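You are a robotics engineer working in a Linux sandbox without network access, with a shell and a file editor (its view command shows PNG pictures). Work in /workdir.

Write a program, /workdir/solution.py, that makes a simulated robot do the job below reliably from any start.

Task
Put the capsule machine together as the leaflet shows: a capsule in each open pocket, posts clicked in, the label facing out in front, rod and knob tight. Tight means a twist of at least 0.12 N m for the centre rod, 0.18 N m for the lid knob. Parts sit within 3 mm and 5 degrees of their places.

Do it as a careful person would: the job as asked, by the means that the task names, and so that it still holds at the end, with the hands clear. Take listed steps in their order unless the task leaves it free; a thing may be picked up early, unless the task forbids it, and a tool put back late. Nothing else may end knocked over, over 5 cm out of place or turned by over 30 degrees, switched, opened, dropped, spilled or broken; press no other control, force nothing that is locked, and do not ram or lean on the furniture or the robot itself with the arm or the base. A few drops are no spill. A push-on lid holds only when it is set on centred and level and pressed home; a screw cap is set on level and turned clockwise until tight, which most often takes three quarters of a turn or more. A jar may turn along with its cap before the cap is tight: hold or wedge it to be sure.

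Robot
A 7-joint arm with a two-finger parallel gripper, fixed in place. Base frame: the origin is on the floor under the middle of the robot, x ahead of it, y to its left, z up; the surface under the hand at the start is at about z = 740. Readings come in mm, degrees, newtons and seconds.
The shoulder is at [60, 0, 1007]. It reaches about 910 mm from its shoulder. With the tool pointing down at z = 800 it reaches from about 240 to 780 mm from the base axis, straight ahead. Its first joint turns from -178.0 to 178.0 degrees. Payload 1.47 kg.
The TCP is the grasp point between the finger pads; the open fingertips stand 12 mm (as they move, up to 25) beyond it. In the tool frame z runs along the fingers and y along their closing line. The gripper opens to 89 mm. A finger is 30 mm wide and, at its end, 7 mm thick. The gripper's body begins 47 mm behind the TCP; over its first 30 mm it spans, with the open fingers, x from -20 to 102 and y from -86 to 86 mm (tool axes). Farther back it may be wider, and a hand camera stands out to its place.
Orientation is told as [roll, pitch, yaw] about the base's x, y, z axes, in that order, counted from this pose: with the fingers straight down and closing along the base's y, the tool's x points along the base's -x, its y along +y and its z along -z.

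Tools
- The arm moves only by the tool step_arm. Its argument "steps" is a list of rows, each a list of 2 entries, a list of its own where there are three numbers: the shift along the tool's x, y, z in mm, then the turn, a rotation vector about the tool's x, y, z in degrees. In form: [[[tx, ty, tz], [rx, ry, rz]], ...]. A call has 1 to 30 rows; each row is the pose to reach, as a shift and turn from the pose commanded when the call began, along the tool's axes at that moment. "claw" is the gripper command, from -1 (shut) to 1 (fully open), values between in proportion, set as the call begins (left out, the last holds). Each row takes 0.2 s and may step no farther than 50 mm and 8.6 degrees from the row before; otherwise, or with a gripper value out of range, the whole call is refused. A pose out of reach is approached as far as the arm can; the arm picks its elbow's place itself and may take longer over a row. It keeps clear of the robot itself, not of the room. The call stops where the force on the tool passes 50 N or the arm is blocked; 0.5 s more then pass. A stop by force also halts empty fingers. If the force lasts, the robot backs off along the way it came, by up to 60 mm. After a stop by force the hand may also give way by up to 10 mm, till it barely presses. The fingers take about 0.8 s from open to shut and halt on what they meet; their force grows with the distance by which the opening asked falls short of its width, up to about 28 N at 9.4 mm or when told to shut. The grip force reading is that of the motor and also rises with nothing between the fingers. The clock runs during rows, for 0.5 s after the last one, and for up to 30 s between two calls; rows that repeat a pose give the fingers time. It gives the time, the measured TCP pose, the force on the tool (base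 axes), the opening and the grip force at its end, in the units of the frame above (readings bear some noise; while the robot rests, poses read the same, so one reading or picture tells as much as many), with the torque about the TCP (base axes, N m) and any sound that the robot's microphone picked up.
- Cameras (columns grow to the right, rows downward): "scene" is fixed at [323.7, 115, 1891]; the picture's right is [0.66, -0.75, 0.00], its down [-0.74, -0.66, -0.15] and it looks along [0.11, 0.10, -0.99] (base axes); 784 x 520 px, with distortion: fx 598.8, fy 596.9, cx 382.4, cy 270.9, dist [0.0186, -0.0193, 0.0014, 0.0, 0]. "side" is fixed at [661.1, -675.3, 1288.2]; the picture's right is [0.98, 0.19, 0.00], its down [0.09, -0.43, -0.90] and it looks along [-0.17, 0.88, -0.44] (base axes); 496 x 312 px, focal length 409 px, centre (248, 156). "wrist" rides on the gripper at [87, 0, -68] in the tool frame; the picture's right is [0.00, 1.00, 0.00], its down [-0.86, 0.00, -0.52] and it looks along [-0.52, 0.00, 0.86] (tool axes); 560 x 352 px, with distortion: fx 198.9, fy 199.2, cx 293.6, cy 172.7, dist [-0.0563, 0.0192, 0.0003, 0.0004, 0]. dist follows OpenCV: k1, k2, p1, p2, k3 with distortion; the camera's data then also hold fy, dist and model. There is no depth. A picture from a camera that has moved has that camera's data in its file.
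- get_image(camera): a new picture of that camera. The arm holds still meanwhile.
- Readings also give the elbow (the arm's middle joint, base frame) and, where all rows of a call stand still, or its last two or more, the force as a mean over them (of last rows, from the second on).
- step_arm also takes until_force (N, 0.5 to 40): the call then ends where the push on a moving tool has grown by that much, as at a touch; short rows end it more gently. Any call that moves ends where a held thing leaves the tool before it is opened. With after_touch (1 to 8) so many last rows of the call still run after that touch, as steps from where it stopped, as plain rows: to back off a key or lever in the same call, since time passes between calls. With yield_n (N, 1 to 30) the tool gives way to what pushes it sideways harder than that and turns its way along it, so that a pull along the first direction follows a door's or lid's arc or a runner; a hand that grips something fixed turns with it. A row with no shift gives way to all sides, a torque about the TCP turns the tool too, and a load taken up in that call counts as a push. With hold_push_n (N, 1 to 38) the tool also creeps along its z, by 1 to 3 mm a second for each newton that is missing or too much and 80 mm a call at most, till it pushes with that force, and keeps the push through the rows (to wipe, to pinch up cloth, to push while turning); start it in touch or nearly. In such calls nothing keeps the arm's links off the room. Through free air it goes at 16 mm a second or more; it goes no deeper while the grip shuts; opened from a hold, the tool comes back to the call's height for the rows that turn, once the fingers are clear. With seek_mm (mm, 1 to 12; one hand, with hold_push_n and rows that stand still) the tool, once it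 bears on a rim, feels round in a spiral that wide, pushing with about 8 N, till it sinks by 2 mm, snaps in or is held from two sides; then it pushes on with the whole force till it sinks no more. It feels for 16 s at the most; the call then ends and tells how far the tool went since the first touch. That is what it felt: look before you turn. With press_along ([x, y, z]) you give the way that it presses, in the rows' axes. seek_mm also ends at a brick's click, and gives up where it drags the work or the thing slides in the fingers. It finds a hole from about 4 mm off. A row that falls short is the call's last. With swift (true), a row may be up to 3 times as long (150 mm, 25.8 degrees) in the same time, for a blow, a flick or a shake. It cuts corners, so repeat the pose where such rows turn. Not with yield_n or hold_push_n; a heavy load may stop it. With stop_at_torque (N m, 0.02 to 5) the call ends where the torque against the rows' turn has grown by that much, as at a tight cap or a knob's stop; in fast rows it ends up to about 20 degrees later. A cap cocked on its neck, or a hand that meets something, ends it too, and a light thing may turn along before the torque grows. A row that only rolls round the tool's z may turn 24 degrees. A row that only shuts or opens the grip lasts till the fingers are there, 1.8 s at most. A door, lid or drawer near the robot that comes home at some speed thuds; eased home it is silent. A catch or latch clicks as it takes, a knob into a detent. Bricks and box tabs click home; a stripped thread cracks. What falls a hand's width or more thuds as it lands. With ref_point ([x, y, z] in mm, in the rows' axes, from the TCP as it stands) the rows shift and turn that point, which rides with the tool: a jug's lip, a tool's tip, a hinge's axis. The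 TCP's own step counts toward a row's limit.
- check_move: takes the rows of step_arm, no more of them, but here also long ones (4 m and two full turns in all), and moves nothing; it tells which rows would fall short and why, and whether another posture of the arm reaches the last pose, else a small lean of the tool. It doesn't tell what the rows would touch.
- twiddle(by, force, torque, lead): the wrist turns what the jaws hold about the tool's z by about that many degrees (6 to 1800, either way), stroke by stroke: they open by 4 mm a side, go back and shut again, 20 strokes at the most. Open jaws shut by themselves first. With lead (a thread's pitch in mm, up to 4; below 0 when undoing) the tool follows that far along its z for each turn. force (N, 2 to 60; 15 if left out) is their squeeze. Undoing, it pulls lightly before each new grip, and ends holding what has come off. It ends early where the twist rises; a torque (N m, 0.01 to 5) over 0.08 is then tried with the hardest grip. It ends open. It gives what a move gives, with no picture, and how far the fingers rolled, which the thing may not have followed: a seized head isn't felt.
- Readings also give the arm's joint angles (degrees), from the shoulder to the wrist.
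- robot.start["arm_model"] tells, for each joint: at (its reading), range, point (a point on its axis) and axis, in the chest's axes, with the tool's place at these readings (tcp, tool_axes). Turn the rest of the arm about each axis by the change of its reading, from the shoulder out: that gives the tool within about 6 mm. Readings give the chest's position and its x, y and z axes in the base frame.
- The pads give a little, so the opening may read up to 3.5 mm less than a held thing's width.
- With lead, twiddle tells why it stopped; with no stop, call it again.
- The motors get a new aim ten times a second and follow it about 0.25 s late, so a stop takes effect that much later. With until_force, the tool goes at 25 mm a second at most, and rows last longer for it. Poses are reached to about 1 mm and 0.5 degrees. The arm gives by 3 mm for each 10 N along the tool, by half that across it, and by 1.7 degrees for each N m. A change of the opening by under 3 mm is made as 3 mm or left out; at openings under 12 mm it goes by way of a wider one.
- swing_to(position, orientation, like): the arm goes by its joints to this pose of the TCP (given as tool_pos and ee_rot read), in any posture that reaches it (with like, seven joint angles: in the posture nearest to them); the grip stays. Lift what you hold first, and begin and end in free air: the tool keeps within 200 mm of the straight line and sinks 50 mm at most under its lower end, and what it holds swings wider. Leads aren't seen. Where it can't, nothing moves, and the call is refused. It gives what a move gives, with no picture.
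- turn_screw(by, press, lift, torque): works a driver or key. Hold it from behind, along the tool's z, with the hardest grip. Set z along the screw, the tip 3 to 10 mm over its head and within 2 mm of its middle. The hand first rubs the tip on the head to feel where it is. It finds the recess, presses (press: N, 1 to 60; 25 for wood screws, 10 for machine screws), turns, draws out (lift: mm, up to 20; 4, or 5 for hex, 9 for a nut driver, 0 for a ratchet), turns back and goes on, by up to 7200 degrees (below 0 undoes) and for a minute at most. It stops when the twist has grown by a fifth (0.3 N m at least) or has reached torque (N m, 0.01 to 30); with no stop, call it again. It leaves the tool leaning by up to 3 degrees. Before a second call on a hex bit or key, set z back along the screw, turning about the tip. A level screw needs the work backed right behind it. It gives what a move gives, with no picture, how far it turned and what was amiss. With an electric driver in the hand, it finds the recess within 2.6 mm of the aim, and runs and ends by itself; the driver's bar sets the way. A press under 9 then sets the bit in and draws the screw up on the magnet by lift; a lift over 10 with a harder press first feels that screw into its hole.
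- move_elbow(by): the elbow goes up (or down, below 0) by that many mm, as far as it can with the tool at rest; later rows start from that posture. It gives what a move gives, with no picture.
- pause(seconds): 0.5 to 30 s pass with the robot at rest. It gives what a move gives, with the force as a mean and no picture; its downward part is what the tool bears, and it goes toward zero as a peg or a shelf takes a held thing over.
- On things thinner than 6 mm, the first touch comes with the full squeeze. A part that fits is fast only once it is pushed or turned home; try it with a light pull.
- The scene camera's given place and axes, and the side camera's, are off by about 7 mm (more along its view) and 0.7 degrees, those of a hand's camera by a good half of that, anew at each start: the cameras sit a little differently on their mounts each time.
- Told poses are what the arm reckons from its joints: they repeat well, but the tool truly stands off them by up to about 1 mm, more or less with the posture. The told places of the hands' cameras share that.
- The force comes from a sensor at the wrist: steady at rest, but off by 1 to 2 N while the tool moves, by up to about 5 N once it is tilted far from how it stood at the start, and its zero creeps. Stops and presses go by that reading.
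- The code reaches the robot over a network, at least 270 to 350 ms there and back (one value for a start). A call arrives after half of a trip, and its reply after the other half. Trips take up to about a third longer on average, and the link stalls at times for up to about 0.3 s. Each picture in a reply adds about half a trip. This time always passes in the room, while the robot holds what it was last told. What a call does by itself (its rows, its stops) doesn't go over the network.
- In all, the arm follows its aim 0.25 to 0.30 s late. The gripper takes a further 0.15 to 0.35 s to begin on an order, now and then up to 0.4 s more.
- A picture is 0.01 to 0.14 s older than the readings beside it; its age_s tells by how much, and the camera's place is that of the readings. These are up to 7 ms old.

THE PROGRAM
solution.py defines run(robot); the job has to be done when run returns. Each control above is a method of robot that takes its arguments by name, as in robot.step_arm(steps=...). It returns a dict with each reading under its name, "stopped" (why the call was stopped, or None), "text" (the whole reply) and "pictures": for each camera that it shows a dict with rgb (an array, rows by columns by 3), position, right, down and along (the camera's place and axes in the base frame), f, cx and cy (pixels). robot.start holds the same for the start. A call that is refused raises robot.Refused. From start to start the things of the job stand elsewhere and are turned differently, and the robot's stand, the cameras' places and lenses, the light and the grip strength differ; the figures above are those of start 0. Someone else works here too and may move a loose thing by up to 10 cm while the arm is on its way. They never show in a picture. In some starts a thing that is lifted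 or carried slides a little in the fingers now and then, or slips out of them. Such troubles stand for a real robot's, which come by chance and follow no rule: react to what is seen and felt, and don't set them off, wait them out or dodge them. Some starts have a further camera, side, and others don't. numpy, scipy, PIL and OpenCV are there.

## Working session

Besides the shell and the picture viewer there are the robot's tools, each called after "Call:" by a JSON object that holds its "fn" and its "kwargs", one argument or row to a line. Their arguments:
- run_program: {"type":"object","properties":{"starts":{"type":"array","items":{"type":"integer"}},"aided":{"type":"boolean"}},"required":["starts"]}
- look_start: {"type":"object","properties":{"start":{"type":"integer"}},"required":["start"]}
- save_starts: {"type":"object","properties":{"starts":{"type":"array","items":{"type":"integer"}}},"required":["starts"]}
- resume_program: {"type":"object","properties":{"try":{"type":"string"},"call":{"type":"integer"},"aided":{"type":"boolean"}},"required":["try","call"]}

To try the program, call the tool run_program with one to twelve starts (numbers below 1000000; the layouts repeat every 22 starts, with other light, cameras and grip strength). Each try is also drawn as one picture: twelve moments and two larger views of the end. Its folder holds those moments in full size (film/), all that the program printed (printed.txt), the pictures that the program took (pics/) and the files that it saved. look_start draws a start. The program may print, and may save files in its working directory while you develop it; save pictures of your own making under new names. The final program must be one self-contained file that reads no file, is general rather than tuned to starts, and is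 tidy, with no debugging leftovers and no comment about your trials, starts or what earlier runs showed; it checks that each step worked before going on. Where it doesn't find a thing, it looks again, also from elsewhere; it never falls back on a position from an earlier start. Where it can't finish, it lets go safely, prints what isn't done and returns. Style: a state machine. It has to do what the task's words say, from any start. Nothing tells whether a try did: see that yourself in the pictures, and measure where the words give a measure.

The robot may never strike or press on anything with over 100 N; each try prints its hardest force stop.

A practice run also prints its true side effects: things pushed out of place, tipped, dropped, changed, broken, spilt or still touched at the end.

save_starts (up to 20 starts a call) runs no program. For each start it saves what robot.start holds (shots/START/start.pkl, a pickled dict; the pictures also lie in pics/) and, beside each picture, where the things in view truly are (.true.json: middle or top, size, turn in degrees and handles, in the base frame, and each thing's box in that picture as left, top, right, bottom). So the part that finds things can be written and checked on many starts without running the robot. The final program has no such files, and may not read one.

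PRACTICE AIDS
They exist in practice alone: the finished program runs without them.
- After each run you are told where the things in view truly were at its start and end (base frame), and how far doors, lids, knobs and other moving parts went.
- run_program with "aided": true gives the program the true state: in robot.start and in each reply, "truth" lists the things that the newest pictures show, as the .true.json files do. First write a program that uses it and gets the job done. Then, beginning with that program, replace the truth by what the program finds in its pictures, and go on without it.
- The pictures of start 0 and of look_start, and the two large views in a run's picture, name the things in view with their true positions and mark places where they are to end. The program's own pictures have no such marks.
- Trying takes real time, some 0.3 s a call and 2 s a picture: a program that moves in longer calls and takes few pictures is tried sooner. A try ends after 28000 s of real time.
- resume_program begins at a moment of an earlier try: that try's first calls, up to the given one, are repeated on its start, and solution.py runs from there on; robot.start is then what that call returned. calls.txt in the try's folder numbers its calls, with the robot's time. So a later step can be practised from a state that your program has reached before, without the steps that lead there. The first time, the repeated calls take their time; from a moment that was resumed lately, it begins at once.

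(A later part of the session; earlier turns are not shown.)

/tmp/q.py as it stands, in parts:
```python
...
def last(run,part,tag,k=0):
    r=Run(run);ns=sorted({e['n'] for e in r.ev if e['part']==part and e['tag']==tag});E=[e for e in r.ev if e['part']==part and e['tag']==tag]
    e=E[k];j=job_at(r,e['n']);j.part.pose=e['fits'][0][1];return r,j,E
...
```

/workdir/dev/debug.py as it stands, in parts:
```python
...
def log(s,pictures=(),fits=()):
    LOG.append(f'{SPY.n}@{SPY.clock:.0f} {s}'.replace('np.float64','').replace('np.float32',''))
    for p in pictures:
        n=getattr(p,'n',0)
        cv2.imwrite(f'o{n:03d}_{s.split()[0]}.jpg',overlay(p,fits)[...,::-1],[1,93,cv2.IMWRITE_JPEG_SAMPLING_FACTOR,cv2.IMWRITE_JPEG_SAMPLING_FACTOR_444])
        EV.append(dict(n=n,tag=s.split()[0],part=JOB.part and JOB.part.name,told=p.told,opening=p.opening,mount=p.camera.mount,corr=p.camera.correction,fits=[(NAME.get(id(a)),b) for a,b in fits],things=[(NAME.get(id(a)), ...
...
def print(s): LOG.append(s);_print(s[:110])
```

Call:
{"fn": "run_program", "kwargs": {
  "starts": [198,199,200,201,202,203,204,205,206,207,208,209]
}}

```text
start 198: the program ran to its end; ended at 1324 s after 561 calls; force stops 0; side effects: none; picture: runs/045_start198/film.png
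truly, at the start (base frame, mm): machine body middle [489.0, 265.0, 790.0], turned -46.0 degrees; coin drawer middle [418.0, 113.0, 777.0], turned -134.0 degrees; coin mechanism middle [554.0, 130.0, 769.0], turned 107.0 degrees; deck plate middle [431.0, 445.0, 754.0], turned 127.0 degrees; capsule wheel middle [272.0, 309.0, 755.0], turned 154.0 degrees; brush plate middle [670.0, 223.0, 761.0], turned 80.0 degrees; toy capsule middle [510.0, 22.0, 756.0], turned -26.0 degrees; toy capsule middle [765.0, -35.0, 756.0], turned -6.0 degrees; toy capsule middle [615.0, -36.0, 756.0], turned -30.0 degrees; plain pane middle [273.0, 640.0, 797.0], turned 40.0 degrees; plain pane middle [297.0, 611.0, 797.0], turned 40.0 degrees; plain pane middle [322.0, 581.0, 797.0], turned 40.0 degrees; front pane middle [346.0, 552.0, 797.0], turned 40.0 degrees; machine lid middle [862.0, 98.0, 753.0], turned -176.0 degrees; corner post middle [184.0, 559.0, 806.0], turned -50.0 degrees; corner post middle [219.0, 517.0, 806.0], turned -50.0 degrees
truly, at the end (base frame, mm): machine body middle [489.0, 265.0, 790.0], turned -46.0 degrees; coin drawer middle [461.0, 282.0, 788.0], turned 134.0 degrees; coin mechanism middle [414.0, 235.0, 811.0], turned -47.0 degrees; deck plate middle [491.0, 267.0, 848.0], turned -47.0 degrees; capsule wheel middle [490.0, 267.0, 854.0], turned 133.0 degrees; brush plate middle [516.0, 240.0, 858.0], turned -47.0 degrees; toy capsule middle [464.0, 295.0, 855.0], turned -75.0 degrees; toy capsule middle [516.0, 292.0, 855.0], turned -117.0 degrees; toy capsule middle [463.0, 244.0, 855.0], turned -19.0 degrees; plain pane middle [442.0, 319.0, 889.0], turned 44.0 degrees; plain pane middle [544.0, 316.0, 889.0], turned -47.0 degrees; plain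 pane middle [541.0, 215.0, 890.0], turned 44.0 degrees; front pane middle [440.0, 218.0, 889.0], turned -46.0 degrees; machine lid middle [492.0, 268.0, 946.0], turned 134.0 degrees; corner post middle [592.0, 265.0, 884.0], turned -47.0 degrees; corner post middle [489.0, 167.0, 884.0], turned -46.0 degrees
centre rod: tight at 0.21 N m
lid knob: tight at 0.35 N m
The capsule machine is assembled.
END calls 561 clock 1324 cpu 51

start 199: the program ran to its end; ended at 1406 s after 570 calls; force stops 0; side effects: none; picture: runs/045_start199/film.png
truly, at the start (base frame, mm): machine body middle [513.0, 302.0, 790.0], turned -139.0 degrees; coin drawer middle [407.0, 143.0, 777.0], turned -94.0 degrees; coin mechanism middle [599.0, 40.0, 769.0], turned -41.0 degrees; deck plate middle [398.0, 473.0, 754.0], turned -67.0 degrees; capsule wheel middle [303.0, 275.0, 755.0], turned -43.0 degrees; brush plate middle [666.0, 180.0, 763.0], turned -113.0 degrees; toy capsule middle [568.0, -30.0, 756.0], turned -46.0 degrees; toy capsule middle [693.0, -64.0, 756.0], turned 109.0 degrees; toy capsule middle [644.0, -22.0, 756.0], turned -75.0 degrees; plain pane middle [221.0, 649.0, 797.0], turned 51.0 degrees; plain pane middle [250.0, 625.0, 797.0], turned 51.0 degrees; plain pane middle [279.0, 601.0, 797.0], turned 51.0 degrees; front pane middle [309.0, 577.0, 797.0], turned 51.0 degrees; machine lid middle [839.0, 103.0, 753.0], turned 145.0 degrees; corner post middle [148.0, 553.0, 806.0], turned -39.0 degrees; corner post middle [191.0, 518.0, 806.0], turned -39.0 degrees
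truly, at the end (base frame, mm): machine body middle [513.0, 302.0, 790.0], turned -139.0 degrees; coin drawer middle [531.0, 328.0, 788.0], turned -139.0 degrees; coin mechanism middle [485.0, 379.0, 811.0], turned -139.0 degrees; deck plate middle [515.0, 300.0, 848.0], turned -139.0 degrees; capsule wheel middle [514.0, 300.0, 854.0], turned -49.0 degrees; brush plate middle [486.0, 276.0, 858.0], turned -139.0 degrees; toy capsule middle [537.0, 274.0, 855.0], turned -65.0 degrees; toy capsule middle [541.0, 324.0, 855.0], turned 149.0 degrees; toy capsule middle [491.0, 327.0, 855.0], turned 26.0 degrees; plain pane middle [568.0, 346.0, 889.0], turned -49.0 degrees; plain pane middle [561.0, 247.0, 889.0], turned 41.0 degrees; plain pane middle [461.0, 253.0, 890.0], turned -49.0 degrees; front pane middle [467.0, 354.0, 889.0], turned -139.0 degrees; machine lid middle [515.0, 300.0, 946.0], turned -139.0 degrees; corner post middle [507.0, 200.0, 884.0], turned -49.0 degrees; corner post middle [414.0, 307.0, 884.0], turned -50.0 degrees
centre rod: tight at 0.21 N m
post 2: it does not go in
lid knob: tight at 0.31 N m
The capsule machine is assembled.
END calls 570 clock 1406 cpu 55

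start 200: the program ran to its end; ended at 1495 s after 607 calls; force stops 0; side effects: none; picture: runs/045_start200/film.png
truly, at the start (base frame, mm): machine body middle [577.0, 207.0, 790.0], turned 20.0 degrees; coin drawer middle [444.0, 101.0, 777.0], turned 22.0 degrees; coin mechanism middle [710.0, -182.0, 769.0], turned -154.0 degrees; deck plate middle [500.0, 404.0, 754.0], turned -39.0 degrees; capsule wheel middle [329.0, 242.0, 755.0], turned -46.0 degrees; brush plate middle [732.0, 277.0, 755.0], turned 60.0 degrees; toy capsule middle [678.0, -13.0, 756.0], turned -53.0 degrees; toy capsule middle [797.0, -121.0, 756.0], turned 58.0 degrees; toy capsule middle [626.0, -70.0, 756.0], turned -41.0 degrees; plain pane middle [251.0, 528.0, 797.0], turned 58.0 degrees; plain pane middle [283.0, 508.0, 797.0], turned 58.0 degrees; plain pane middle [316.0, 488.0, 797.0], turned 58.0 degrees; front pane middle [348.0, 468.0, 797.0], turned 58.0 degrees; machine lid middle [829.0, 31.0, 753.0], turned 136.0 degrees; corner post middle [191.0, 423.0, 806.0], turned -32.0 degrees; corner post middle [238.0, 394.0, 806.0], turned -32.0 degrees
truly, at the end (base frame, mm): machine body middle [577.0, 207.0, 790.0], turned 21.0 degrees; coin drawer middle [551.0, 188.0, 788.0], turned 20.0 degrees; coin mechanism middle [576.0, 127.0, 811.0], turned 21.0 degrees; deck plate middle [575.0, 210.0, 848.0], turned 20.0 degrees; capsule wheel middle [575.0, 210.0, 854.0], turned -69.0 degrees; brush plate middle [611.0, 223.0, 858.0], turned 20.0 degrees; toy capsule middle [562.0, 242.0, 855.0], turned -76.0 degrees; toy capsule middle [541.0, 196.0, 855.0], turned -113.0 degrees; toy capsule middle [587.0, 177.0, 855.0], turned 42.0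 degrees; plain pane middle [510.0, 185.0, 889.0], turned 111.0 degrees; plain pane middle [551.0, 276.0, 889.0], turned 21.0 degrees; plain pane middle [643.0, 235.0, 889.0], turned 111.0 degrees; front pane middle [602.0, 143.0, 889.0], turned 21.0 degrees; machine lid middle [576.0, 210.0, 946.0], turned -160.0 degrees; corner post middle [618.0, 301.0, 884.0], turned -160.0 degrees; corner post middle [667.0, 168.0, 884.0], turned -70.0 degrees
deck plate: it slipped out of the fingers
deck plate: the fingers shut to 0.0 mm instead of 20 mm
centre rod: tight at 0.20 N m
post 3: it slipped out of the fingers
lid knob: tight at 0.30 N m
The capsule machine is assembled.
END calls 607 clock 1495 cpu 95

start 201: the program ran to its end; ended at 1264 s after 523 calls; force stops 0; side effects: none; picture: runs/045_start201/film.png
truly, at the start (base frame, mm): machine body middle [493.0, 281.0, 790.0], turned -45.0 degrees; coin drawer middle [596.0, 131.0, 777.0], turned -124.0 degrees; coin mechanism middle [444.0, 112.0, 769.0], turned 21.0 degrees; deck plate middle [332.0, 402.0, 754.0], turned -31.0 degrees; capsule wheel middle [350.0, 192.0, 755.0], turned 53.0 degrees; brush plate middle [712.0, 301.0, 758.0], turned -163.0 degrees; toy capsule middle [602.0, -66.0, 756.0], turned -71.0 degrees; toy capsule middle [784.0, -12.0, 756.0], turned 16.0 degrees; toy capsule middle [690.0, -18.0, 756.0], turned 37.0 degrees; plain pane middle [238.0, 626.0, 797.0], turned 43.0 degrees; plain pane middle [264.0, 598.0, 797.0], turned 43.0 degrees; plain pane middle [290.0, 571.0, 797.0], turned 43.0 degrees; front pane middle [316.0, 543.0, 797.0], turned 43.0 degrees; machine lid middle [831.0, 169.0, 753.0], turned -128.0 degrees; corner post middle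 [154.0, 541.0, 806.0], turned -47.0 degrees; corner post middle [191.0, 501.0, 806.0], turned -47.0 degrees
truly, at the end (base frame, mm): machine body middle [493.0, 281.0, 790.0], turned -45.0 degrees; coin drawer middle [465.0, 297.0, 788.0], turned 135.0 degrees; coin mechanism middle [419.0, 248.0, 811.0], turned -45.0 degrees; deck plate middle [495.0, 283.0, 848.0], turned -45.0 degrees; capsule wheel middle [495.0, 283.0, 854.0], turned -135.0 degrees; toy capsule middle [520.0, 307.0, 855.0], turned 1.0 degrees; toy capsule middle [469.0, 308.0, 855.0], turned -2.0 degrees; toy capsule middle [469.0, 258.0, 855.0], turned 53.0 degrees; plain pane middle [445.0, 332.0, 889.0], turned 45.0 degrees; plain pane middle [546.0, 332.0, 889.0], turned -45.0 degrees; plain pane middle [545.0, 232.0, 889.0], turned 45.0 degrees; front pane middle [446.0, 232.0, 889.0], turned -45.0 degrees; machine lid middle [496.0, 283.0, 946.0], turned -45.0 degrees; corner post middle [595.0, 283.0, 884.0], turned -45.0 degrees; corner post middle [495.0, 182.0, 884.0], turned -45.0 degrees; corner post middle [495.0, 383.0, 884.0], turned -45.0 degrees
centre rod: tight at 0.20 N m
lid knob: tight at 0.36 N m
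The capsule machine is assembled.
END calls 523 clock 1264 cpu 62

start 202: the program ran to its end; ended at 1766 s after 703 calls; force stops 0; side effects: none; picture: runs/045_start202/film.png
truly, at the start (base frame, mm): machine body middle [396.0, -98.0, 790.0], turned -172.0 degrees; coin drawer middle [356.0, -253.0, 777.0], turned 145.0 degrees; coin mechanism middle [412.0, -350.0, 769.0], turned -109.0 degrees; deck plate middle [586.0, 28.0, 754.0], turned -89.0 degrees; capsule wheel middle [412.0, 96.0, 755.0], turned -93.0 degrees; brush plate middle [576.0, -264.0, 758.0], turned -69.0 degrees; toy capsule middle [343.0, -398.0, 756.0], turned -112.0 degrees; toy capsule middle [431.0, -498.0, 756.0], turned -104.0 degrees; toy capsule middle [500.0, -431.0, 756.0], turned -152.0 degrees; plain pane middle [555.0, 327.0, 797.0], turned 2.0 degrees; plain pane middle [556.0, 289.0, 797.0], turned 2.0 degrees; plain pane middle [558.0, 251.0, 797.0], turned 2.0 degrees; front pane middle [559.0, 213.0, 797.0], turned 2.0 degrees; machine lid middle [690.0, -483.0, 753.0], turned -45.0 degrees; corner post middle [435.0, 319.0, 806.0], turned -88.0 degrees; corner post middle [437.0, 264.0, 806.0], turned -88.0 degrees
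truly, at the end (base frame, mm): machine body middle [396.0, -98.0, 790.0], turned -172.0 degrees; coin drawer middle [426.0, -84.0, 788.0], turned -172.0 degrees; coin mechanism middle [416.0, -19.0, 811.0], turned -172.0 degrees; deck plate middle [396.0, -100.0, 848.0], turned -172.0 degrees; capsule wheel middle [397.0, -101.0, 854.0], turned -82.0 degrees; brush plate middle [359.0, -106.0, 858.0], turned -172.0 degrees; toy capsule middle [432.0, -96.0, 855.0], turned -45.0 degrees; toy capsule middle [401.0, -138.0, 855.0], turned -97.0 degrees; toy capsule middle [392.0, -66.0, 855.0], turned 68.0 degrees; plain pane middle [466.0, -90.0, 890.0], turned -82.0 degrees; plain pane middle [405.0, -170.0, 889.0], turned 8.0 degrees; plain pane middle [326.0, -110.0, 889.0], turned -82.0 degrees; front pane middle [386.0, -30.0, 890.0], turned -172.0 degrees; machine lid middle [397.0, -100.0, 946.0], turned -172.0 degrees; corner post middle [335.0, -180.0, 884.0], turned -82.0 degrees; corner post middle [316.0, -40.0, 884.0], turned -82.0 degrees
deck plate: the fingers shut to 0.0 mm instead of 20 mm
capsule 3: it slipped out of the fingers
capsule 3: it was put down for a new grip
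capsule 3: it does not show in its place
centre rod: tight at 0.18 N m
lid knob: it slipped out of the fingers
lid knob: tight at 0.28 N m
The capsule machine is assembled.
END calls 703 clock 1766 cpu 168

start 203: the program ran to its end; ended at 1506 s after 611 calls; force stops 0; side effects: none; picture: runs/045_start203/film.png
truly, at the start (base frame, mm): machine body middle [491.0, -182.0, 790.0], turned -5.0 degrees; coin drawer middle [357.0, -321.0, 777.0], turned -103.0 degrees; coin mechanism middle [357.0, -602.0, 769.0], turned 159.0 degrees; deck plate middle [419.0, 13.0, 754.0], turned 120.0 degrees; capsule wheel middle [318.0, -154.0, 755.0], turned 6.0 degrees; brush plate middle [477.0, -343.0, 760.0], turned -118.0 degrees; toy capsule middle [324.0, -471.0, 756.0], turned -71.0 degrees; toy capsule middle [295.0, -406.0, 756.0], turned -75.0 degrees; toy capsule middle [393.0, -459.0, 756.0], turned -100.0 degrees; plain pane middle [563.0, 286.0, 797.0], turned 7.0 degrees; plain pane middle [567.0, 248.0, 797.0], turned 7.0 degrees; plain pane middle [572.0, 211.0, 797.0], turned 7.0 degrees; front pane middle [577.0, 173.0, 797.0], turned 7.0 degrees; machine lid middle [547.0, -518.0, 753.0], turned -17.0 degrees; corner post middle [444.0, 267.0, 806.0], turned -83.0 degrees; corner post middle [451.0, 212.0, 806.0], turned -83.0 degrees
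truly, at the end (base frame, mm): machine body middle [491.0, -182.0, 790.0], turned -5.0 degrees; coin drawer middle [459.0, -189.0, 788.0], turned -5.0 degrees; coin mechanism middle [455.0, -255.0, 811.0], turned -5.0 degrees; deck plate middle [492.0, -179.0, 848.0], turned -5.0 degrees; capsule wheel middle [492.0, -180.0, 854.0], turned 85.0 degrees; brush plate middle [530.0, -183.0, 858.0], turned -5.0 degrees; toy capsule middle [496.0, -143.0, 855.0], turned -77.0 degrees; toy capsule middle [458.0, -176.0, 855.0], turned -20.0 degrees; toy capsule middle [489.0, -214.0, 855.0], turned 15.0 degrees; plain pane middle [421.0, -174.0, 889.0], turned -95.0 degrees; plain pane middle [498.0, -109.0, 889.0], turned -5.0 degrees; plain pane middle [563.0, -186.0, 889.0], turned -95.0 degrees; front pane middle [486.0, -250.0, 889.0], turned -5.0 degrees; machine lid middle [492.0, -181.0, 946.0], turned -5.0 degrees; corner post middle [568.0, -115.0, 884.0], turned -95.0 degrees; corner post middle [556.0, -256.0, 884.0], turned -95.0 degrees
coin mechanism: the fingers shut to 0.0 mm instead of 28.6 mm
brush plate: it slipped out of the fingers
centre rod: tight at 0.17 N m
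post 1: it slipped out of the fingers
lid knob: tight at 0.30 N m
The capsule machine is assembled.
END calls 611 clock 1506 cpu 76

start 204: the program ran to its end; ended at 1329 s after 557 calls; force stops 0; side effects: none; picture: runs/045_start204/film.png
truly, at the start (base frame, mm): machine body middle [461.0, -263.0, 790.0], turned -80.0 degrees; coin drawer middle [611.0, -354.0, 777.0], turned 172.0 degrees; coin mechanism middle [311.0, -192.0, 769.0], turned 45.0 degrees; deck plate middle [568.0, -50.0, 754.0], turned -98.0 degrees; capsule wheel middle [390.0, -76.0, 755.0], turned -93.0 degrees; brush plate middle [497.0, -506.0, 761.0], turned -141.0 degrees; toy capsule middle [388.0, -636.0, 756.0], turned -99.0 degrees; toy capsule middle [301.0, -666.0, 756.0], turned -86.0 degrees; toy capsule middle [317.0, -574.0, 756.0], turned -80.0 degrees; plain pane middle [527.0, 176.0, 797.0], turned -2.0 degrees; plain pane middle [526.0, 138.0, 797.0], turned -2.0 degrees; plain pane middle [524.0, 100.0, 797.0], turned -2.0 degrees; front pane middle [523.0, 62.0, 797.0], turned -2.0 degrees; machine lid middle [532.0, -701.0, 753.0], turned -83.0 degrees; corner post middle [407.0, 176.0, 806.0], turned -92.0 degrees; corner post middle [405.0, 121.0, 806.0], turned -92.0 degrees
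truly, at the end (base frame, mm): machine body middle [461.0, -263.0, 790.0], turned -80.0 degrees; coin drawer middle [446.0, -234.0, 788.0], turned 100.0 degrees; coin mechanism middle [381.0, -248.0, 811.0], turned -80.0 degrees; capsule wheel middle [464.0, -263.0, 854.0], turned -79.0 degrees; brush plate middle [470.0, -301.0, 858.0], turned -80.0 degrees; toy capsule middle [429.0, -269.0, 855.0], turned -58.0 degrees; toy capsule middle [499.0, -257.0, 855.0], turned 13.0 degrees; toy capsule middle [457.0, -228.0, 855.0], turned -98.0 degrees; plain pane middle [451.0, -193.0, 889.0], turned 10.0 degrees; plain pane middle [534.0, -251.0, 889.0], turned -79.0 degrees; plain pane middle [478.0, -332.0, 889.0], turned 11.0 degrees; front pane middle [393.0, -276.0, 889.0], turned -80.0 degrees; machine lid middle [463.0, -263.0, 946.0], turned -80.0 degrees; corner post middle [546.0, -320.0, 884.0], turned -79.0 degrees; corner post middle [407.0, -345.0, 884.0], turned -170.0 degrees; corner post middle [521.0, -180.0, 884.0], turned -80.0 degrees
centre rod: tight at 0.20 N m
lid knob: tight at 0.39 N m
The capsule machine is assembled.
END calls 557 clock 1329 cpu 47

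start 205: the program ran to its end; ended at 1585 s after 595 calls; force stops 0; side effects: none; picture: runs/045_start205/film.png
truly, at the start (base frame, mm): machine body middle [513.0, -267.0, 790.0], turned -91.0 degrees; coin drawer middle [342.0, -314.0, 777.0], turned 48.0 degrees; coin mechanism middle [437.0, -485.0, 769.0], turned 176.0 degrees; deck plate middle [592.0, -86.0, 754.0], turned 174.0 degrees; capsule wheel middle [349.0, -89.0, 755.0], turned 177.0 degrees; brush plate middle [695.0, -232.0, 755.0], turned -168.0 degrees; toy capsule middle [312.0, -537.0, 756.0], turned -60.0 degrees; toy capsule middle [409.0, -623.0, 756.0], turned -33.0 degrees; toy capsule middle [386.0, -545.0, 756.0], turned -102.0 degrees; plain pane middle [613.0, 191.0, 797.0], turned 12.0 degrees; plain pane middle [621.0, 153.0, 797.0], turned 12.0 degrees; plain pane middle [629.0, 116.0, 797.0], turned 12.0 degrees; front pane middle [636.0, 79.0, 797.0], turned 12.0 degrees; machine lid middle [593.0, -612.0, 753.0], turned 18.0 degrees; corner post middle [497.0, 162.0, 806.0], turned -78.0 degrees; corner post middle [508.0, 108.0, 806.0], turned -78.0 degrees
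truly, at the end (base frame, mm): machine body middle [513.0, -267.0, 790.0], turned -91.0 degrees; coin drawer middle [504.0, -234.0, 788.0], turned 88.0 degrees; coin mechanism middle [439.0, -235.0, 811.0], turned -92.0 degrees; deck plate middle [516.0, -267.0, 848.0], turned -92.0 degrees; capsule wheel middle [516.0, -267.0, 854.0], turned 179.0 degrees; brush plate middle [515.0, -304.0, 858.0], turned -91.0 degrees; toy capsule middle [517.0, -232.0, 855.0], turned -80.0 degrees; toy capsule middle [551.0, -269.0, 855.0], turned -125.0 degrees; toy capsule middle [480.0, -266.0, 855.0], turned -76.0 degrees; plain pane middle [517.0, -196.0, 889.0], turned -1.0 degrees; plain pane middle [587.0, -268.0, 889.0], turned -91.0 degrees; plain pane middle [514.0, -337.0, 889.0], turned -1.0 degrees; front pane middle [445.0, -264.0, 889.0], turned -91.0 degrees; machine lid middle [516.0, -267.0, 946.0], turned 89.0 degrees; corner post middle [585.0, -339.0, 884.0], turned -91.0 degrees; corner post middle [443.0, -336.0, 884.0], turned -92.0 degrees
centre rod: tight at 0.19 N m
front pane: it does not show in its place
lid knob: it slipped out of the fingers
lid knob: tight at 0.29 N m
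The capsule machine is assembled.
END calls 595 clock 1585 cpu 81

start 206: the program ran to its end; ended at 1296 s after 529 calls; force stops 0; side effects: none; picture: runs/045_start206/film.png
truly, at the start (base frame, mm): machine body middle [552.0, 287.0, 790.0], turned -132.0 degrees; coin drawer middle [452.0, 170.0, 777.0], turned 117.0 degrees; coin mechanism middle [570.0, 98.0, 769.0], turned -57.0 degrees; deck plate middle [431.0, 462.0, 754.0], turned -145.0 degrees; capsule wheel middle [310.0, 319.0, 755.0], turned 122.0 degrees; brush plate middle [373.0, 106.0, 755.0], turned 52.0 degrees; toy capsule middle [546.0, 29.0, 756.0], turned -25.0 degrees; toy capsule middle [647.0, -94.0, 756.0], turned -47.0 degrees; toy capsule middle [666.0, -26.0, 756.0], turned -67.0 degrees; plain pane middle [256.0, 619.0, 797.0], turned 31.0 degrees; plain pane middle [276.0, 586.0, 797.0], turned 31.0 degrees; plain pane middle [295.0, 554.0, 797.0], turned 31.0 degrees; front pane middle [315.0, 521.0, 797.0], turned 31.0 degrees; machine lid middle [864.0, 63.0, 753.0], turned 93.0 degrees; corner post middle [155.0, 554.0, 806.0], turned -59.0 degrees; corner post middle [184.0, 507.0, 806.0], turned -59.0 degrees
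truly, at the end (base frame, mm): machine body middle [552.0, 287.0, 790.0], turned -132.0 degrees; coin drawer middle [567.0, 317.0, 788.0], turned -132.0 degrees; coin mechanism middle [515.0, 360.0, 811.0], turned -132.0 degrees; deck plate middle [553.0, 285.0, 848.0], turned -132.0 degrees; capsule wheel middle [553.0, 285.0, 854.0], turned 138.0 degrees; brush plate middle [528.0, 257.0, 858.0], turned -132.0 degrees; toy capsule middle [527.0, 309.0, 855.0], turned 83.0 degrees; toy capsule middle [580.0, 261.0, 855.0], turned -44.0 degrees; toy capsule middle [578.0, 311.0, 855.0], turned -19.0 degrees; plain pane middle [602.0, 338.0, 889.0], turned -42.0 degrees; plain pane middle [606.0, 238.0, 890.0], turned 48.0 degrees; plain pane middle [506.0, 232.0, 889.0], turned -42.0 degrees; front pane middle [500.0, 333.0, 889.0], turned -132.0 degrees; machine lid middle [554.0, 285.0, 946.0], turned 48.0 degrees; corner post middle [559.0, 185.0, 884.0], turned -132.0 degrees; corner post middle [453.0, 280.0, 884.0], turned -132.0 degrees
centre rod: tight at 0.22 N m
lid knob: tight at 0.30 N m
The capsule machine is assembled.
END calls 529 clock 1296 cpu 56

start 207: the program ran to its end; ended at 1266 s after 527 calls; force stops 0; side effects: none; picture: runs/045_start207/film.png
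truly, at the start (base frame, mm): machine body middle [530.0, -111.0, 790.0], turned -85.0 degrees; coin drawer middle [373.0, -209.0, 777.0], turned -118.0 degrees; coin mechanism middle [419.0, -321.0, 769.0], turned 124.0 degrees; deck plate middle [645.0, 90.0, 754.0], turned 90.0 degrees; capsule wheel middle [378.0, 69.0, 755.0], turned 5.0 degrees; brush plate middle [642.0, -360.0, 755.0], turned -44.0 degrees; toy capsule middle [341.0, -378.0, 756.0], turned 85.0 degrees; toy capsule middle [500.0, -347.0, 756.0], turned -98.0 degrees; toy capsule middle [398.0, -396.0, 756.0], turned -86.0 degrees; plain pane middle [592.0, 327.0, 797.0], turned -9.0 degrees; plain pane middle [586.0, 290.0, 797.0], turned -9.0 degrees; plain pane middle [580.0, 252.0, 797.0], turned -9.0 degrees; front pane middle [574.0, 215.0, 797.0], turned -9.0 degrees; machine lid middle [570.0, -573.0, 753.0], turned 35.0 degrees; corner post middle [473.0, 343.0, 806.0], turned -99.0 degrees; corner post middle [464.0, 289.0, 806.0], turned -99.0 degrees
truly, at the end (base frame, mm): machine body middle [530.0, -111.0, 790.0], turned -85.0 degrees; coin drawer middle [518.0, -80.0, 788.0], turned -85.0 degrees; coin mechanism middle [452.0, -88.0, 811.0], turned -85.0 degrees; deck plate middle [532.0, -111.0, 848.0], turned -85.0 degrees; capsule wheel middle [533.0, -111.0, 854.0], turned 5.0 degrees; toy capsule middle [530.0, -75.0, 855.0], turned 59.0 degrees; toy capsule middle [569.0, -108.0, 855.0], turned -34.0 degrees; toy capsule middle [497.0, -113.0, 855.0], turned -51.0 degrees; plain pane middle [527.0, -40.0, 889.0], turned 4.0 degrees; plain pane middle [603.0, -104.0, 889.0], turned -85.0 degrees; plain pane middle [540.0, -181.0, 889.0], turned 5.0 degrees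; front pane middle [462.0, -116.0, 889.0], turned -85.0 degrees; machine lid middle [534.0, -110.0, 946.0], turned 95.0 degrees; corner post middle [610.0, -175.0, 884.0], turned -175.0 degrees; corner post middle [468.0, -188.0, 884.0], turned -85.0 degrees; corner post middle [597.0, -34.0, 884.0], turned -175.0 degrees
centre rod: tight at 0.20 N m
lid knob: tight at 0.28 N m
The capsule machine is assembled.
END calls 527 clock 1266 cpu 46

start 208: the program ran to its end; ended at 1723 s after 745 calls; force stops 0; side effects: none; picture: runs/045_start208/film.png
truly, at the start (base frame, mm): machine body middle [486.0, -201.0, 790.0], turned -93.0 degrees; coin drawer middle [352.0, -352.0, 777.0], turned 96.0 degrees; coin mechanism middle [309.0, -163.0, 769.0], turned 176.0 degrees; deck plate middle [585.0, -19.0, 754.0], turned -81.0 degrees; capsule wheel middle [394.0, -19.0, 755.0], turned -160.0 degrees; brush plate middle [478.0, -346.0, 762.0], turned -116.0 degrees; toy capsule middle [335.0, -514.0, 756.0], turned 129.0 degrees; toy capsule middle [439.0, -614.0, 756.0], turned -60.0 degrees; toy capsule middle [454.0, -529.0, 756.0], turned 6.0 degrees; plain pane middle [617.0, 212.0, 797.0], turned -6.0 degrees; plain pane middle [613.0, 174.0, 797.0], turned -6.0 degrees; plain pane middle [609.0, 136.0, 797.0], turned -6.0 degrees; front pane middle [605.0, 98.0, 797.0], turned -6.0 degrees; machine lid middle [654.0, -553.0, 753.0], turned 9.0 degrees; corner post middle [497.0, 220.0, 806.0], turned -96.0 degrees; corner post middle [491.0, 166.0, 806.0], turned -96.0 degrees
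truly, at the end (base frame, mm): machine body middle [486.0, -201.0, 790.0], turned -93.0 degrees; coin drawer middle [479.0, -169.0, 788.0], turned 88.0 degrees; coin mechanism middle [413.0, -168.0, 811.0], turned -93.0 degrees; deck plate middle [489.0, -200.0, 848.0], turned -93.0 degrees; capsule wheel middle [490.0, -201.0, 854.0], turned 177.0 degrees; brush plate middle [487.0, -238.0, 858.0], turned -93.0 degrees; toy capsule middle [454.0, -200.0, 855.0], turned 156.0 degrees; toy capsule middle [525.0, -204.0, 855.0], turned -3.0 degrees; toy capsule middle [492.0, -165.0, 855.0], turned -20.0 degrees; plain pane middle [493.0, -130.0, 889.0], turned -3.0 degrees; plain pane middle [560.0, -205.0, 889.0], turned -93.0 degrees; plain pane middle [485.0, -272.0, 889.0], turned -2.0 degrees; front pane middle [419.0, -197.0, 889.0], turned -93.0 degrees; machine lid middle [490.0, -201.0, 946.0], turned 88.0 degrees; corner post middle [557.0, -275.0, 884.0], turned -93.0 degrees; corner post middle [415.0, -269.0, 884.0], turned 87.0 degrees
deck plate: it does not go in
deck plate: it does not go in
deck plate: it was put down for a new grip
centre rod: tight at 0.18 N m
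post 2: it slipped out of the fingers
post 2: it does not show in its place
plain pane 3: the fingers ran into something
lid: it slipped out of the fingers
lid knob: tight at 0.32 N m
The capsule machine is assembled.
END calls 745 clock 1723 cpu 96

start 209: the program ran to its end; ended at 1500 s after 626 calls; force stops 0; side effects: none; picture: runs/045_start209/film.png
truly, at the start (base frame, mm): machine body middle [548.0, 325.0, 790.0], turned -139.0 degrees; coin drawer middle [784.0, 290.0, 777.0], turned 46.0 degrees; coin mechanism middle [474.0, 171.0, 769.0], turned 30.0 degrees; deck plate middle [499.0, 536.0, 754.0], turned -46.0 degrees; capsule wheel middle [385.0, 228.0, 755.0], turned -134.0 degrees; brush plate middle [547.0, 100.0, 755.0], turned -51.0 degrees; toy capsule middle [651.0, 89.0, 756.0], turned -48.0 degrees; toy capsule middle [729.0, 128.0, 756.0], turned -7.0 degrees; toy capsule middle [613.0, -20.0, 756.0], turned -48.0 degrees; plain pane middle [219.0, 628.0, 797.0], turned 60.0 degrees; plain pane middle [252.0, 609.0, 797.0], turned 60.0 degrees; plain pane middle [284.0, 590.0, 797.0], turned 60.0 degrees; front pane middle [317.0, 570.0, 797.0], turned 60.0 degrees; machine lid middle [911.0, 143.0, 753.0], turned -39.0 degrees; corner post middle [162.0, 522.0, 806.0], turned -30.0 degrees; corner post middle [209.0, 494.0, 806.0], turned -30.0 degrees
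truly, at the end (base frame, mm): machine body middle [547.0, 325.0, 790.0], turned -139.0 degrees; coin drawer middle [565.0, 353.0, 788.0], turned 41.0 degrees; coin mechanism middle [520.0, 402.0, 811.0], turned -139.0 degrees; deck plate middle [548.0, 324.0, 848.0], turned -140.0 degrees; capsule wheel middle [549.0, 324.0, 854.0], turned -49.0 degrees; brush plate middle [519.0, 300.0, 858.0], turned -140.0 degrees; toy capsule middle [576.0, 347.0, 855.0], turned -23.0 degrees; toy capsule middle [572.0, 296.0, 855.0], turned -40.0 degrees; toy capsule middle [525.0, 350.0, 855.0], turned 53.0 degrees; plain pane middle [603.0, 370.0, 889.0], turned -49.0 degrees; plain pane middle [594.0, 269.0, 889.0], turned 41.0 degrees; plain pane middle [494.0, 277.0, 889.0], turned -49.0 degrees; front pane middle [502.0, 377.0, 889.0], turned -139.0 degrees; machine lid middle [549.0, 324.0, 946.0], turned 41.0 degrees; corner post middle [541.0, 223.0, 884.0], turned -49.0 degrees; corner post middle [449.0, 331.0, 884.0], turned -49.0 degrees
centre rod: tight at 0.34 N m
front pane: it was put down for a new grip
front pane: it was put down for a new grip
lid knob: tight at 0.34 N m
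The capsule machine is assembled.
END calls 626 clock 1500 cpu 78
```

```bash
cd /workdir; grep -il "crack" runs/045*/log.txt; sed -n '/=== deck/,/=== capsule wheel/p' runs/045_start208/log.txt | cut -c1-170 | head -80; grep -h "torques\|twiddle" runs/045_start209/log.txt | cut -c1-330
```

```text
75@166 === deck plate
75@166 plan grip [0.0 0.0 33.0 / 0.0 -0.0 -90.0] pinch [ 0. 15.] 
78@171 close q 1.00 change [-0.3 -0.6 0.0 / 0.0 0.0 0.1] at [586.3 -19.4 740.0 / 0.0 0.0 -80.8]
82@179 grip w 20.0 F [-0.7, 0.3, 1.8] miss [ 0.2 -0.1 -0.2]
83@181 lifted F [-0.1, 0.2, -1.1]
87@187 inhand q 0.97 [0.3 -0.1 0.3 / 0.0 -0.1 -0.1] slid q 0.90 [0.3 -0.0 0.3 / 0.0 -0.0 -0.1] w 20.0
87@187 body q 0.92 machine body [0.1 0.1 0.0 / 0.0 0.0 -0.0]
89@192 sunk [0.2 0.8 5.7 / 0.5 -0.0 0.0] F [-0.6, -0.1, 0.0] M [0.02, -0.11, -0.01]
91@195 sunk [1.2 0.1 5.8 / -0.1 -0.4 0.0] F [-0.8, -0.1, 0.2] M [-0.05, -0.01, -0.04]
93@198 sunk [0.0 -2.4 5.4 / -0.7 0.4 -0.1] F [-0.5, 0.0, -0.3] M [-0.03, -0.04, -0.01]
95@202 sunk [-1.5 0.9 6.3 / 0.3 0.3 -0.1] F [-0.4, -0.2, 0.5] M [0.06, 0.01, 0.02]
97@205 sunk [0.3 1.4 6.1 / 0.3 -0.1 0.0] F [-0.1, 0.1, 0.7] M [0.08, -0.19, -0.03]
99@208 sunk [1.5 -0.8 6.0 / -0.0 -0.3 -0.1] F [-0.6, 0.3, 1.0] M [0.02, 0.01, 0.0]
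101@211 sunk [-0.8 -1.3 4.8 / -0.5 0.1 -0.1] F [-0.5, 0.3, 0.7] M [0.01, 0.04, -0.02]
103@214 sunk [-0.3 2.2 5.5 / 0.4 -0.0 0.4] F [-0.2, 0.1, 0.5] M [0.03, -0.11, -0.01]
105@217 sunk [1.3 -1.2 5.9 / -0.2 -0.2 -0.2] F [-0.2, 0.3, 0.6] M [-0.03, 0.07, -0.01]
107@220 sunk [-1.8 -0.4 5.6 / 0.1 0.3 -0.2] F [-0.5, -0.5, -0.1] M [0.08, -0.12, -0.01]
109@224 sunk [1.4 1.1 6.3 / 0.1 -0.0 0.2] F [0.1, 0.1, 0.6] M [-0.1, -0.07, 0.03]
111@227 sunk [-0.2 -1.3 5.2 / -0.1 0.2 0.3] F [-0.2, 0.1, -0.7] M [-0.02, -0.05, 0.0]
113@230 sunk [-1.0 1.1 5.9 / 0.3 -0.2 -0.2] F [-0.1, -0.2, 0.3] M [0.04, -0.08, -0.01]
113@230 SETBACK
deck plate: it does not go in
115@231 inhand q 0.98 [0.3 -0.1 0.3 / -0.1 -0.2 -0.0] slid q 0.95 [0.3 -0.1 0.4 / -0.1 -0.1 -0.0] w 20.0
115@231 body q 0.94 machine body [-0.1 -0.4 0.0 / 0.0 0.0 0.0]
117@236 sunk [-0.2 -0.4 5.1 / -0.3 -0.0 -0.2] F [-0.5, -0.1, 0.2] M [0.03, 0.01, -0.01]
119@240 sunk [1.4 -0.1 5.9 / 0.2 -0.1 0.3] F [-0.3, 0.1, -0.2] M [-0.05, -0.06, -0.01]
121@243 sunk [-0.4 -0.3 4.5 / 0.1 -0.0 -0.2] F [0.1, 0.0, -0.9] M [-0.02, 0.01, 0.0]
123@246 sunk [-0.6 -1.0 4.3 / -0.0 -0.0 -0.2] F [-0.3, 0.3, 0.4] M [-0.05, -0.01, 0.0]
125@249 sunk [0.3 1.8 7.0 / 0.2 -0.0 0.3] F [-0.2, 0.1, 0.6] M [-0.11, -0.11, -0.02]
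127@252 sunk [1.3 0.2 6.5 / 0.2 -0.0 -0.2] F [-0.2, 0.4, -0.3] M [-0.07, -0.05, 0.0]
129@256 sunk [-1.4 -1.5 6.2 / -0.2 0.4 0.3] F [-0.1, 0.1, -0.5] M [0.0, -0.05, -0.01]
131@259 sunk [0.5 1.5 6.1 / 0.3 -0.2 -0.2] F [0.0, -0.1, -0.1] M [-0.03, -0.04, -0.02]
133@262 sunk [1.0 -0.9 5.8 / -0.0 -0.3 0.1] F [0.0, 0.2, 0.5] M [-0.03, 0.0, 0.0]
135@265 sunk [-2.1 0.1 6.0 / -0.2 0.2 0.1] F [-0.3, 0.1, 0.7] M [0.06, -0.13, -0.01]
137@268 sunk [1.6 0.8 6.1 / -0.1 0.1 0.1] F [-0.2, 0.5, 0.4] M [-0.02, -0.08, -0.01]
139@271 sunk [-0.0 -1.9 6.0 / -0.3 0.2 -0.0] F [0.0, 0.5, 0.1] M [-0.08, 0.07, -0.02]
141@274 sunk [-1.4 1.0 5.2 / 0.5 -0.0 0.1] F [-0.4, -0.2, -0.4] M [0.01, -0.05, 0.0]
143@278 sunk [2.5 0.3 6.3 / -0.3 -0.1 -0.4] F [-0.2, 0.0, 0.0] M [0.0, -0.05, 0.0]
145@281 sunk [-2.1 -1.4 6.0 / 0.1 0.2 0.1] F [-0.2, -0.5, 0.0] M [0.1, -0.05, -0.02]
147@284 sunk [1.1 2.2 6.2 / -0.2 -0.1 0.1] F [-0.2, 0.1, 0.5] M [-0.04, -0.05, 0.0]
149@287 sunk [0.4 -2.5 5.9 / 0.1 0.1 0.1] F [-0.4, 0.1, -0.5] M [-0.02, -0.05, -0.01]
151@290 sunk [-1.5 2.3 6.1 / 0.3 0.1 0.1] F [0.1, 0.2, 0.4] M [-0.07, -0.02, 0.0]
153@294 sunk [2.3 -0.8 5.9 / -0.1 -0.3 -0.4] F [0.0, 0.0, 0.0] M [-0.09, -0.1, 0.01]
155@297 sunk [-3.1 -0.0 5.8 / 0.2 0.3 0.2] F [-0.1, 0.1, -0.3] M [0.02, -0.03, 0.0]
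157@300 sunk [2.5 1.2 6.3 / -0.0 -0.0 0.2] F [0.1, -0.1, 0.2] M [-0.06, -0.08, 0.0]
159@303 sunk [-0.9 -2.3 5.3 / -0.3 -0.0 -0.3] F [-0.2, 0.2, 0.6] M [0.06, 0.07, 0.0]
161@306 sunk [-0.5 3.1 6.0 / 0.2 -0.2 0.2] F [-0.6, -0.2, 0.3] M [0.03, -0.18, -0.02]
163@310 sunk [1.6 -2.4 5.8 / -0.1 -0.0 -0.3] F [-0.4, 0.0, 0.1] M [-0.06, -0.07, -0.01]
165@313 sunk [-2.2 1.2 6.0 / -0.1 -0.0 0.2] F [-0.2, -0.1, -0.2] M [0.03, -0.04, -0.01]
165@313 SETBACK
deck plate: it does not go in
169@323 inhand q 0.44 [-0.8 -0.2 -0.5 / -0.0 0.0 -0.0] slid q 0.95 [0.4 0.0 -5.6 / -0.0 -0.1 0.0] w 20.0
171@329 sunk [-0.1 -0.2 0.4 / 0.2 0.0 0.2] F [0.0, 0.2, 0.1] M [-0.07, 0.01, 0.01]
174@334 SETBACK
deck plate: it was put down for a new grip
180@342 machine q 0.86 [0.1 0.1 0.0 / 0.0 0.0 -0.0]
186@354 search 0.99 [590.7 -18.8 740.0 / 0.0 0.0 -89.8]
186@354 confirm 0.99 [590.7 -18.9 740.0 / 0.0 0.0 -89.8]
186@354 plan grip [0.0 0.0 33.0 / 0.0 -0.0 -90.0] pinch [ 0. 15.] 
188@363 close q 1.00 change [0.1 -0.4 0.0 / 0.0 0.0 0.0] at [590.3 -19.0 740.0 / 0.0 0.0 -89.8]
192@370 grip w 20.0 F [-0.4, 0.3, 0.3] miss [-0.1 -0.   0.2]
193@372 lifted F [-0.2, -0.1, -1.1]
197@379 inhand q 0.96 [0.2 -0.1 0.3 / -0.0 -0.1 -0.1] slid q 0.88 [0.2 -0.1 0.3 / -0.0 -0.0 -0.1] w 20.0
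197@379 body q 0.85 machine body [0.0 -0.0 0.0 / 0.0 0.0 0.0]
199@384 sunk [0.3 0.6 0.3 / -0.0 0.0 -0.2] F [-0.1, 0.3, 0.5] M [-0.08, 0.06, -0.02]
203@390 body q 0.68 machine body [0.2 0.2 0.0 / 0.0 0.0 0.0]
203@390 placed q 0.89 [-0.2 -0.3 0.0 / 0.0 0.0 -0.3]
203@390 === capsule wheel
199@465 twiddle 970.8 mean force: [-0.13, 0.42, -0.76] | fingers rolled: 900.0 | strokes: 7
200@525 twiddle 966.4 mean force: [0.03, 0.23, -0.41] | fingers rolled: 900.0 | strokes: 7
201@583   ! twiddle mean force: [0.12, -0.03, -0.56] | fingers rolled: 589.0 | strokes: 7 | stopped: the twist at the wrist rose to the torque asked for
201@583 twiddle 965.4 mean force: [0.12, -0.03, -0.56] | fingers rolled: 589.0 | strokes: 7 | stopped: the twist at the wrist rose to the torque asked for
236@643 torques [0.0, 0.14, 0.14, 0.13, 0.17, 0.19, 0.15, 0.14, 0.12, 0.14, 0.11, 0.16, 0.16, 0.17, 0.18, 0.16, 0.24, 0.17, 0.19, 0.34] zero 0.01 -0.00 -> 0.34
601@1432 twiddle 987.9 mean force: [-0.04, -0.07, -0.59] | fingers rolled: 900.0 | strokes: 7
602@1459   ! twiddle mean force: [0.14, 0.09, -0.57] | fingers rolled: 196.0 | strokes: 4 | stopped: the twist at the wrist rose to the torque asked for
602@1459 twiddle 987.8 mean force: [0.14, 0.09, -0.57] | fingers rolled: 196.0 | strokes: 4 | stopped: the twist at the wrist rose to the torque asked for
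623@1494 torques [0.0, 0.03, -0.0, 0.02, 0.01, 0.11, 0.2, 0.34] zero -0.01 -0.01 -> 0.34
```

```bash
cd /workdir && python3 - <<'E'
import glob,re,collections
st=collections.defaultdict(list)
for f in sorted(glob.glob('runs/03[3-6]_*/log.txt')+glob.glob('runs/045_*/log.txt')):
    cur=None;n=0;last=None
    for l in open(f):
        if '===' in l:
            if cur: st[re.sub(r' \d','',cur)].append(n)
            if cur=='deck plate' and n>3: print(f,n,[h for h in hs][:16],last[:60])
            cur=l.split('=== ')[1].strip();n=0;hs=[]
        if ' sunk ' in l: n+=1;last=l.split('sunk')[1];hs.append(float(last.split()[2]))
for k,v in st.items(): print(k,sorted(collections.Counter(v).items()))
E
```

```text
runs/033_start134/log.txt 5 [5.3, 5.6, 5.0, 5.9, 0.4]  [0.5 0.5 0.4 / 0.1 -0.3 -0.0] F [0.0, 0.4, 0.2] M [-0.02, 0
runs/033_start138/log.txt 5 [5.1, 4.3, 5.0, 5.8, 1.2]  [0.9 0.7 1.2 / -0.3 -0.3 -0.3] F [-0.6, 0.2, 0.9] M [-0.06,
runs/034_start152/log.txt 4 [5.9, 5.5, 6.7, 0.7]  [-0.8 0.8 0.7 / 0.0 0.1 0.0] F [-0.5, -0.2, 0.3] M [-0.03, 
runs/034_start153/log.txt 5 [4.7, 5.5, 5.9, 6.2, 0.4]  [0.6 0.7 0.4 / 0.1 -0.3 -0.1] F [-0.4, 0.2, 0.0] M [-0.07, 
runs/034_start154/log.txt 26 [5.4, 5.8, 5.4, 5.9, 6.4, 6.1, 5.9, 6.0, 5.6, 6.3, 5.9, 5.8, 6.3, 5.6, 6.1, 5.2]  [-0.3 0.8 0.5 / 0.1 -0.3 -0.2] F [-0.5, -0.3, 0.2] M [0.0, 
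runs/034_start155/log.txt 4 [4.4, 4.9, 5.5, 0.2]  [-0.9 0.6 0.2 / 0.3 0.1 -0.1] F [0.0, 0.0, 0.6] M [-0.04, 0
runs/034_start157/log.txt 8 [4.8, 4.9, 4.5, 6.4, 3.5, 4.6, 5.7, 3.1]  [0.5 0.5 3.1 / -0.9 -0.4 0.1] F [0.0, -0.2, -0.3] M [0.0, 0
runs/036_start162/log.txt 8 [5.1, 5.6, 5.8, 5.4, 5.3, 5.7, 5.3, 0.6]  [-0.6 1.4 0.6 / 0.1 -0.2 -0.5] F [0.3, -0.1, 0.5] M [0.05, 
runs/036_start163/log.txt 44 [5.5, 5.2, 5.5, 5.9, 4.8, 5.6, 5.7, 4.9, 5.2, 5.4, 4.3, 6.3, 6.3, 5.2, 5.4, 6.3]  [0.3 0.8 0.2 / -0.1 -0.4 0.1] F [0.3, 0.1, 0.0] M [-0.03, 0
runs/036_start166/log.txt 13 [4.3, 5.9, 4.7, 6.1, 4.5, 5.7, 5.9, 6.0, 5.7, 5.6, 5.9, 5.1, 0.3]  [-1.0 1.1 0.3 / 0.5 -0.0 -0.1] F [0.0, 0.9, -0.2] M [-0.14,
runs/036_start167/log.txt 5 [5.3, 5.1, 5.1, 6.1, 1.2]  [0.7 1.1 1.2 / -0.2 -0.1 -0.2] F [0.3, 0.1, 0.1] M [-0.06, 
runs/036_start169/log.txt 5 [5.4, 6.3, 5.6, 5.9, 0.4]  [-0.6 0.9 0.4 / 0.0 -0.0 -0.0] F [0.2, 0.3, 0.8] M [0.0, 0.
runs/036_start170/log.txt 14 [6.6, 6.3, 5.6, 6.1, 6.0, 5.9, 6.6, 6.5, 6.5, 6.2, 6.6, 5.8, 6.8, 0.8]  [0.0 0.5 0.8 / 0.1 -0.1 -0.2] F [-0.7, 0.0, 0.1] M [-0.01, 
runs/036_start171/log.txt 13 [5.8, 5.7, 5.9, 5.8, 5.5, 6.1, 5.9, 5.5, 6.5, 5.9, 5.9, 5.9, 0.4]  [0.3 1.1 0.4 / 0.3 -0.0 0.0] F [-0.8, 0.6, 0.7] M [-0.12, 0
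runs/036_start172/log.txt 5 [5.6, 6.1, 5.8, 5.5, 0.5]  [0.2 1.2 0.5 / 0.1 -0.1 -0.2] F [-0.2, -0.5, 0.8] M [0.1, 0
runs/036_start173/log.txt 5 [4.9, 5.8, 5.8, 5.8, 0.1]  [-0.5 1.1 0.1 / 0.1 0.1 -0.1] F [0.1, 0.0, -0.2] M [-0.04, 
runs/045_start198/log.txt 8 [4.6, 5.1, 5.8, 4.9, 5.6, 5.9, 5.9, 0.2]  [-0.2 0.8 0.2 / 0.1 -0.1 -0.2] F [0.0, 0.0, -0.5] M [0.02, 
runs/045_start201/log.txt 5 [5.2, 5.7, 5.8, 4.9, 0.2]  [0.5 1.2 0.2 / 0.5 0.0 -0.0] F [-0.1, 0.1, -0.1] M [0.02, 0
runs/045_start202/log.txt 5 [5.6, 5.8, 5.2, 5.5, 0.6]  [0.2 0.4 0.6 / -0.1 -0.4 0.0] F [0.6, 0.3, 0.6] M [-0.04, 0
runs/045_start204/log.txt 8 [4.6, 5.1, 5.0, 4.8, 6.5, 6.1, 6.0, 0.3]  [0.1 1.2 0.3 / -0.2 0.0 0.0] F [0.5, 0.4, -0.2] M [-0.07, 0
runs/045_start208/log.txt 40 [5.7, 5.8, 5.4, 6.3, 6.1, 6.0, 4.8, 5.5, 5.9, 5.6, 6.3, 5.2, 5.9, 5.1, 5.9, 4.5]  [0.3 0.6 0.3 / -0.0 0.0 -0.2] F [-0.1, 0.3, 0.5] M [-0.08, 
runs/045_start209/log.txt 13 [4.2, 5.8, 5.5, 4.5, 5.9, 5.8, 4.9, 5.5, 6.0, 5.0, 6.2, 5.7, 0.2]  [-0.5 1.0 0.2 / 0.4 0.1 -0.1] F [-0.6, 0.6, 0.3] M [-0.03, 
coin drawer [(0, 3), (1, 39), (3, 1), (4, 1), (15, 1), (17, 1), (40, 1)]
coin mechanism [(0, 1), (1, 41), (3, 3), (8, 1), (53, 1)]
deck plate [(1, 21), (2, 2), (4, 2), (5, 9), (8, 4), (13, 3), (14, 1), (26, 1), (40, 1), (44, 1)]
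capsule wheel [(1, 43), (2, 1)]
brush plate [(0, 1), (1, 37), (2, 3), (5, 1), (15, 1), (27, 1)]
capsule [(0, 4), (1, 121), (2, 3), (3, 1), (5, 1), (10, 1), (14, 1)]
centre rod [(1, 40), (2, 1), (20, 1)]
post [(0, 1), (1, 159), (2, 3), (3, 1), (6, 1), (14, 1), (15, 1), (55, 1)]
front pane [(0, 1), (1, 37), (2, 1), (4, 1), (5, 1), (6, 1)]
plain pane [(0, 9), (1, 88), (2, 25), (4, 2), (5, 1), (11, 1)]
lid [(1, 36), (3, 1), (4, 2), (5, 2), (8, 1)]
```

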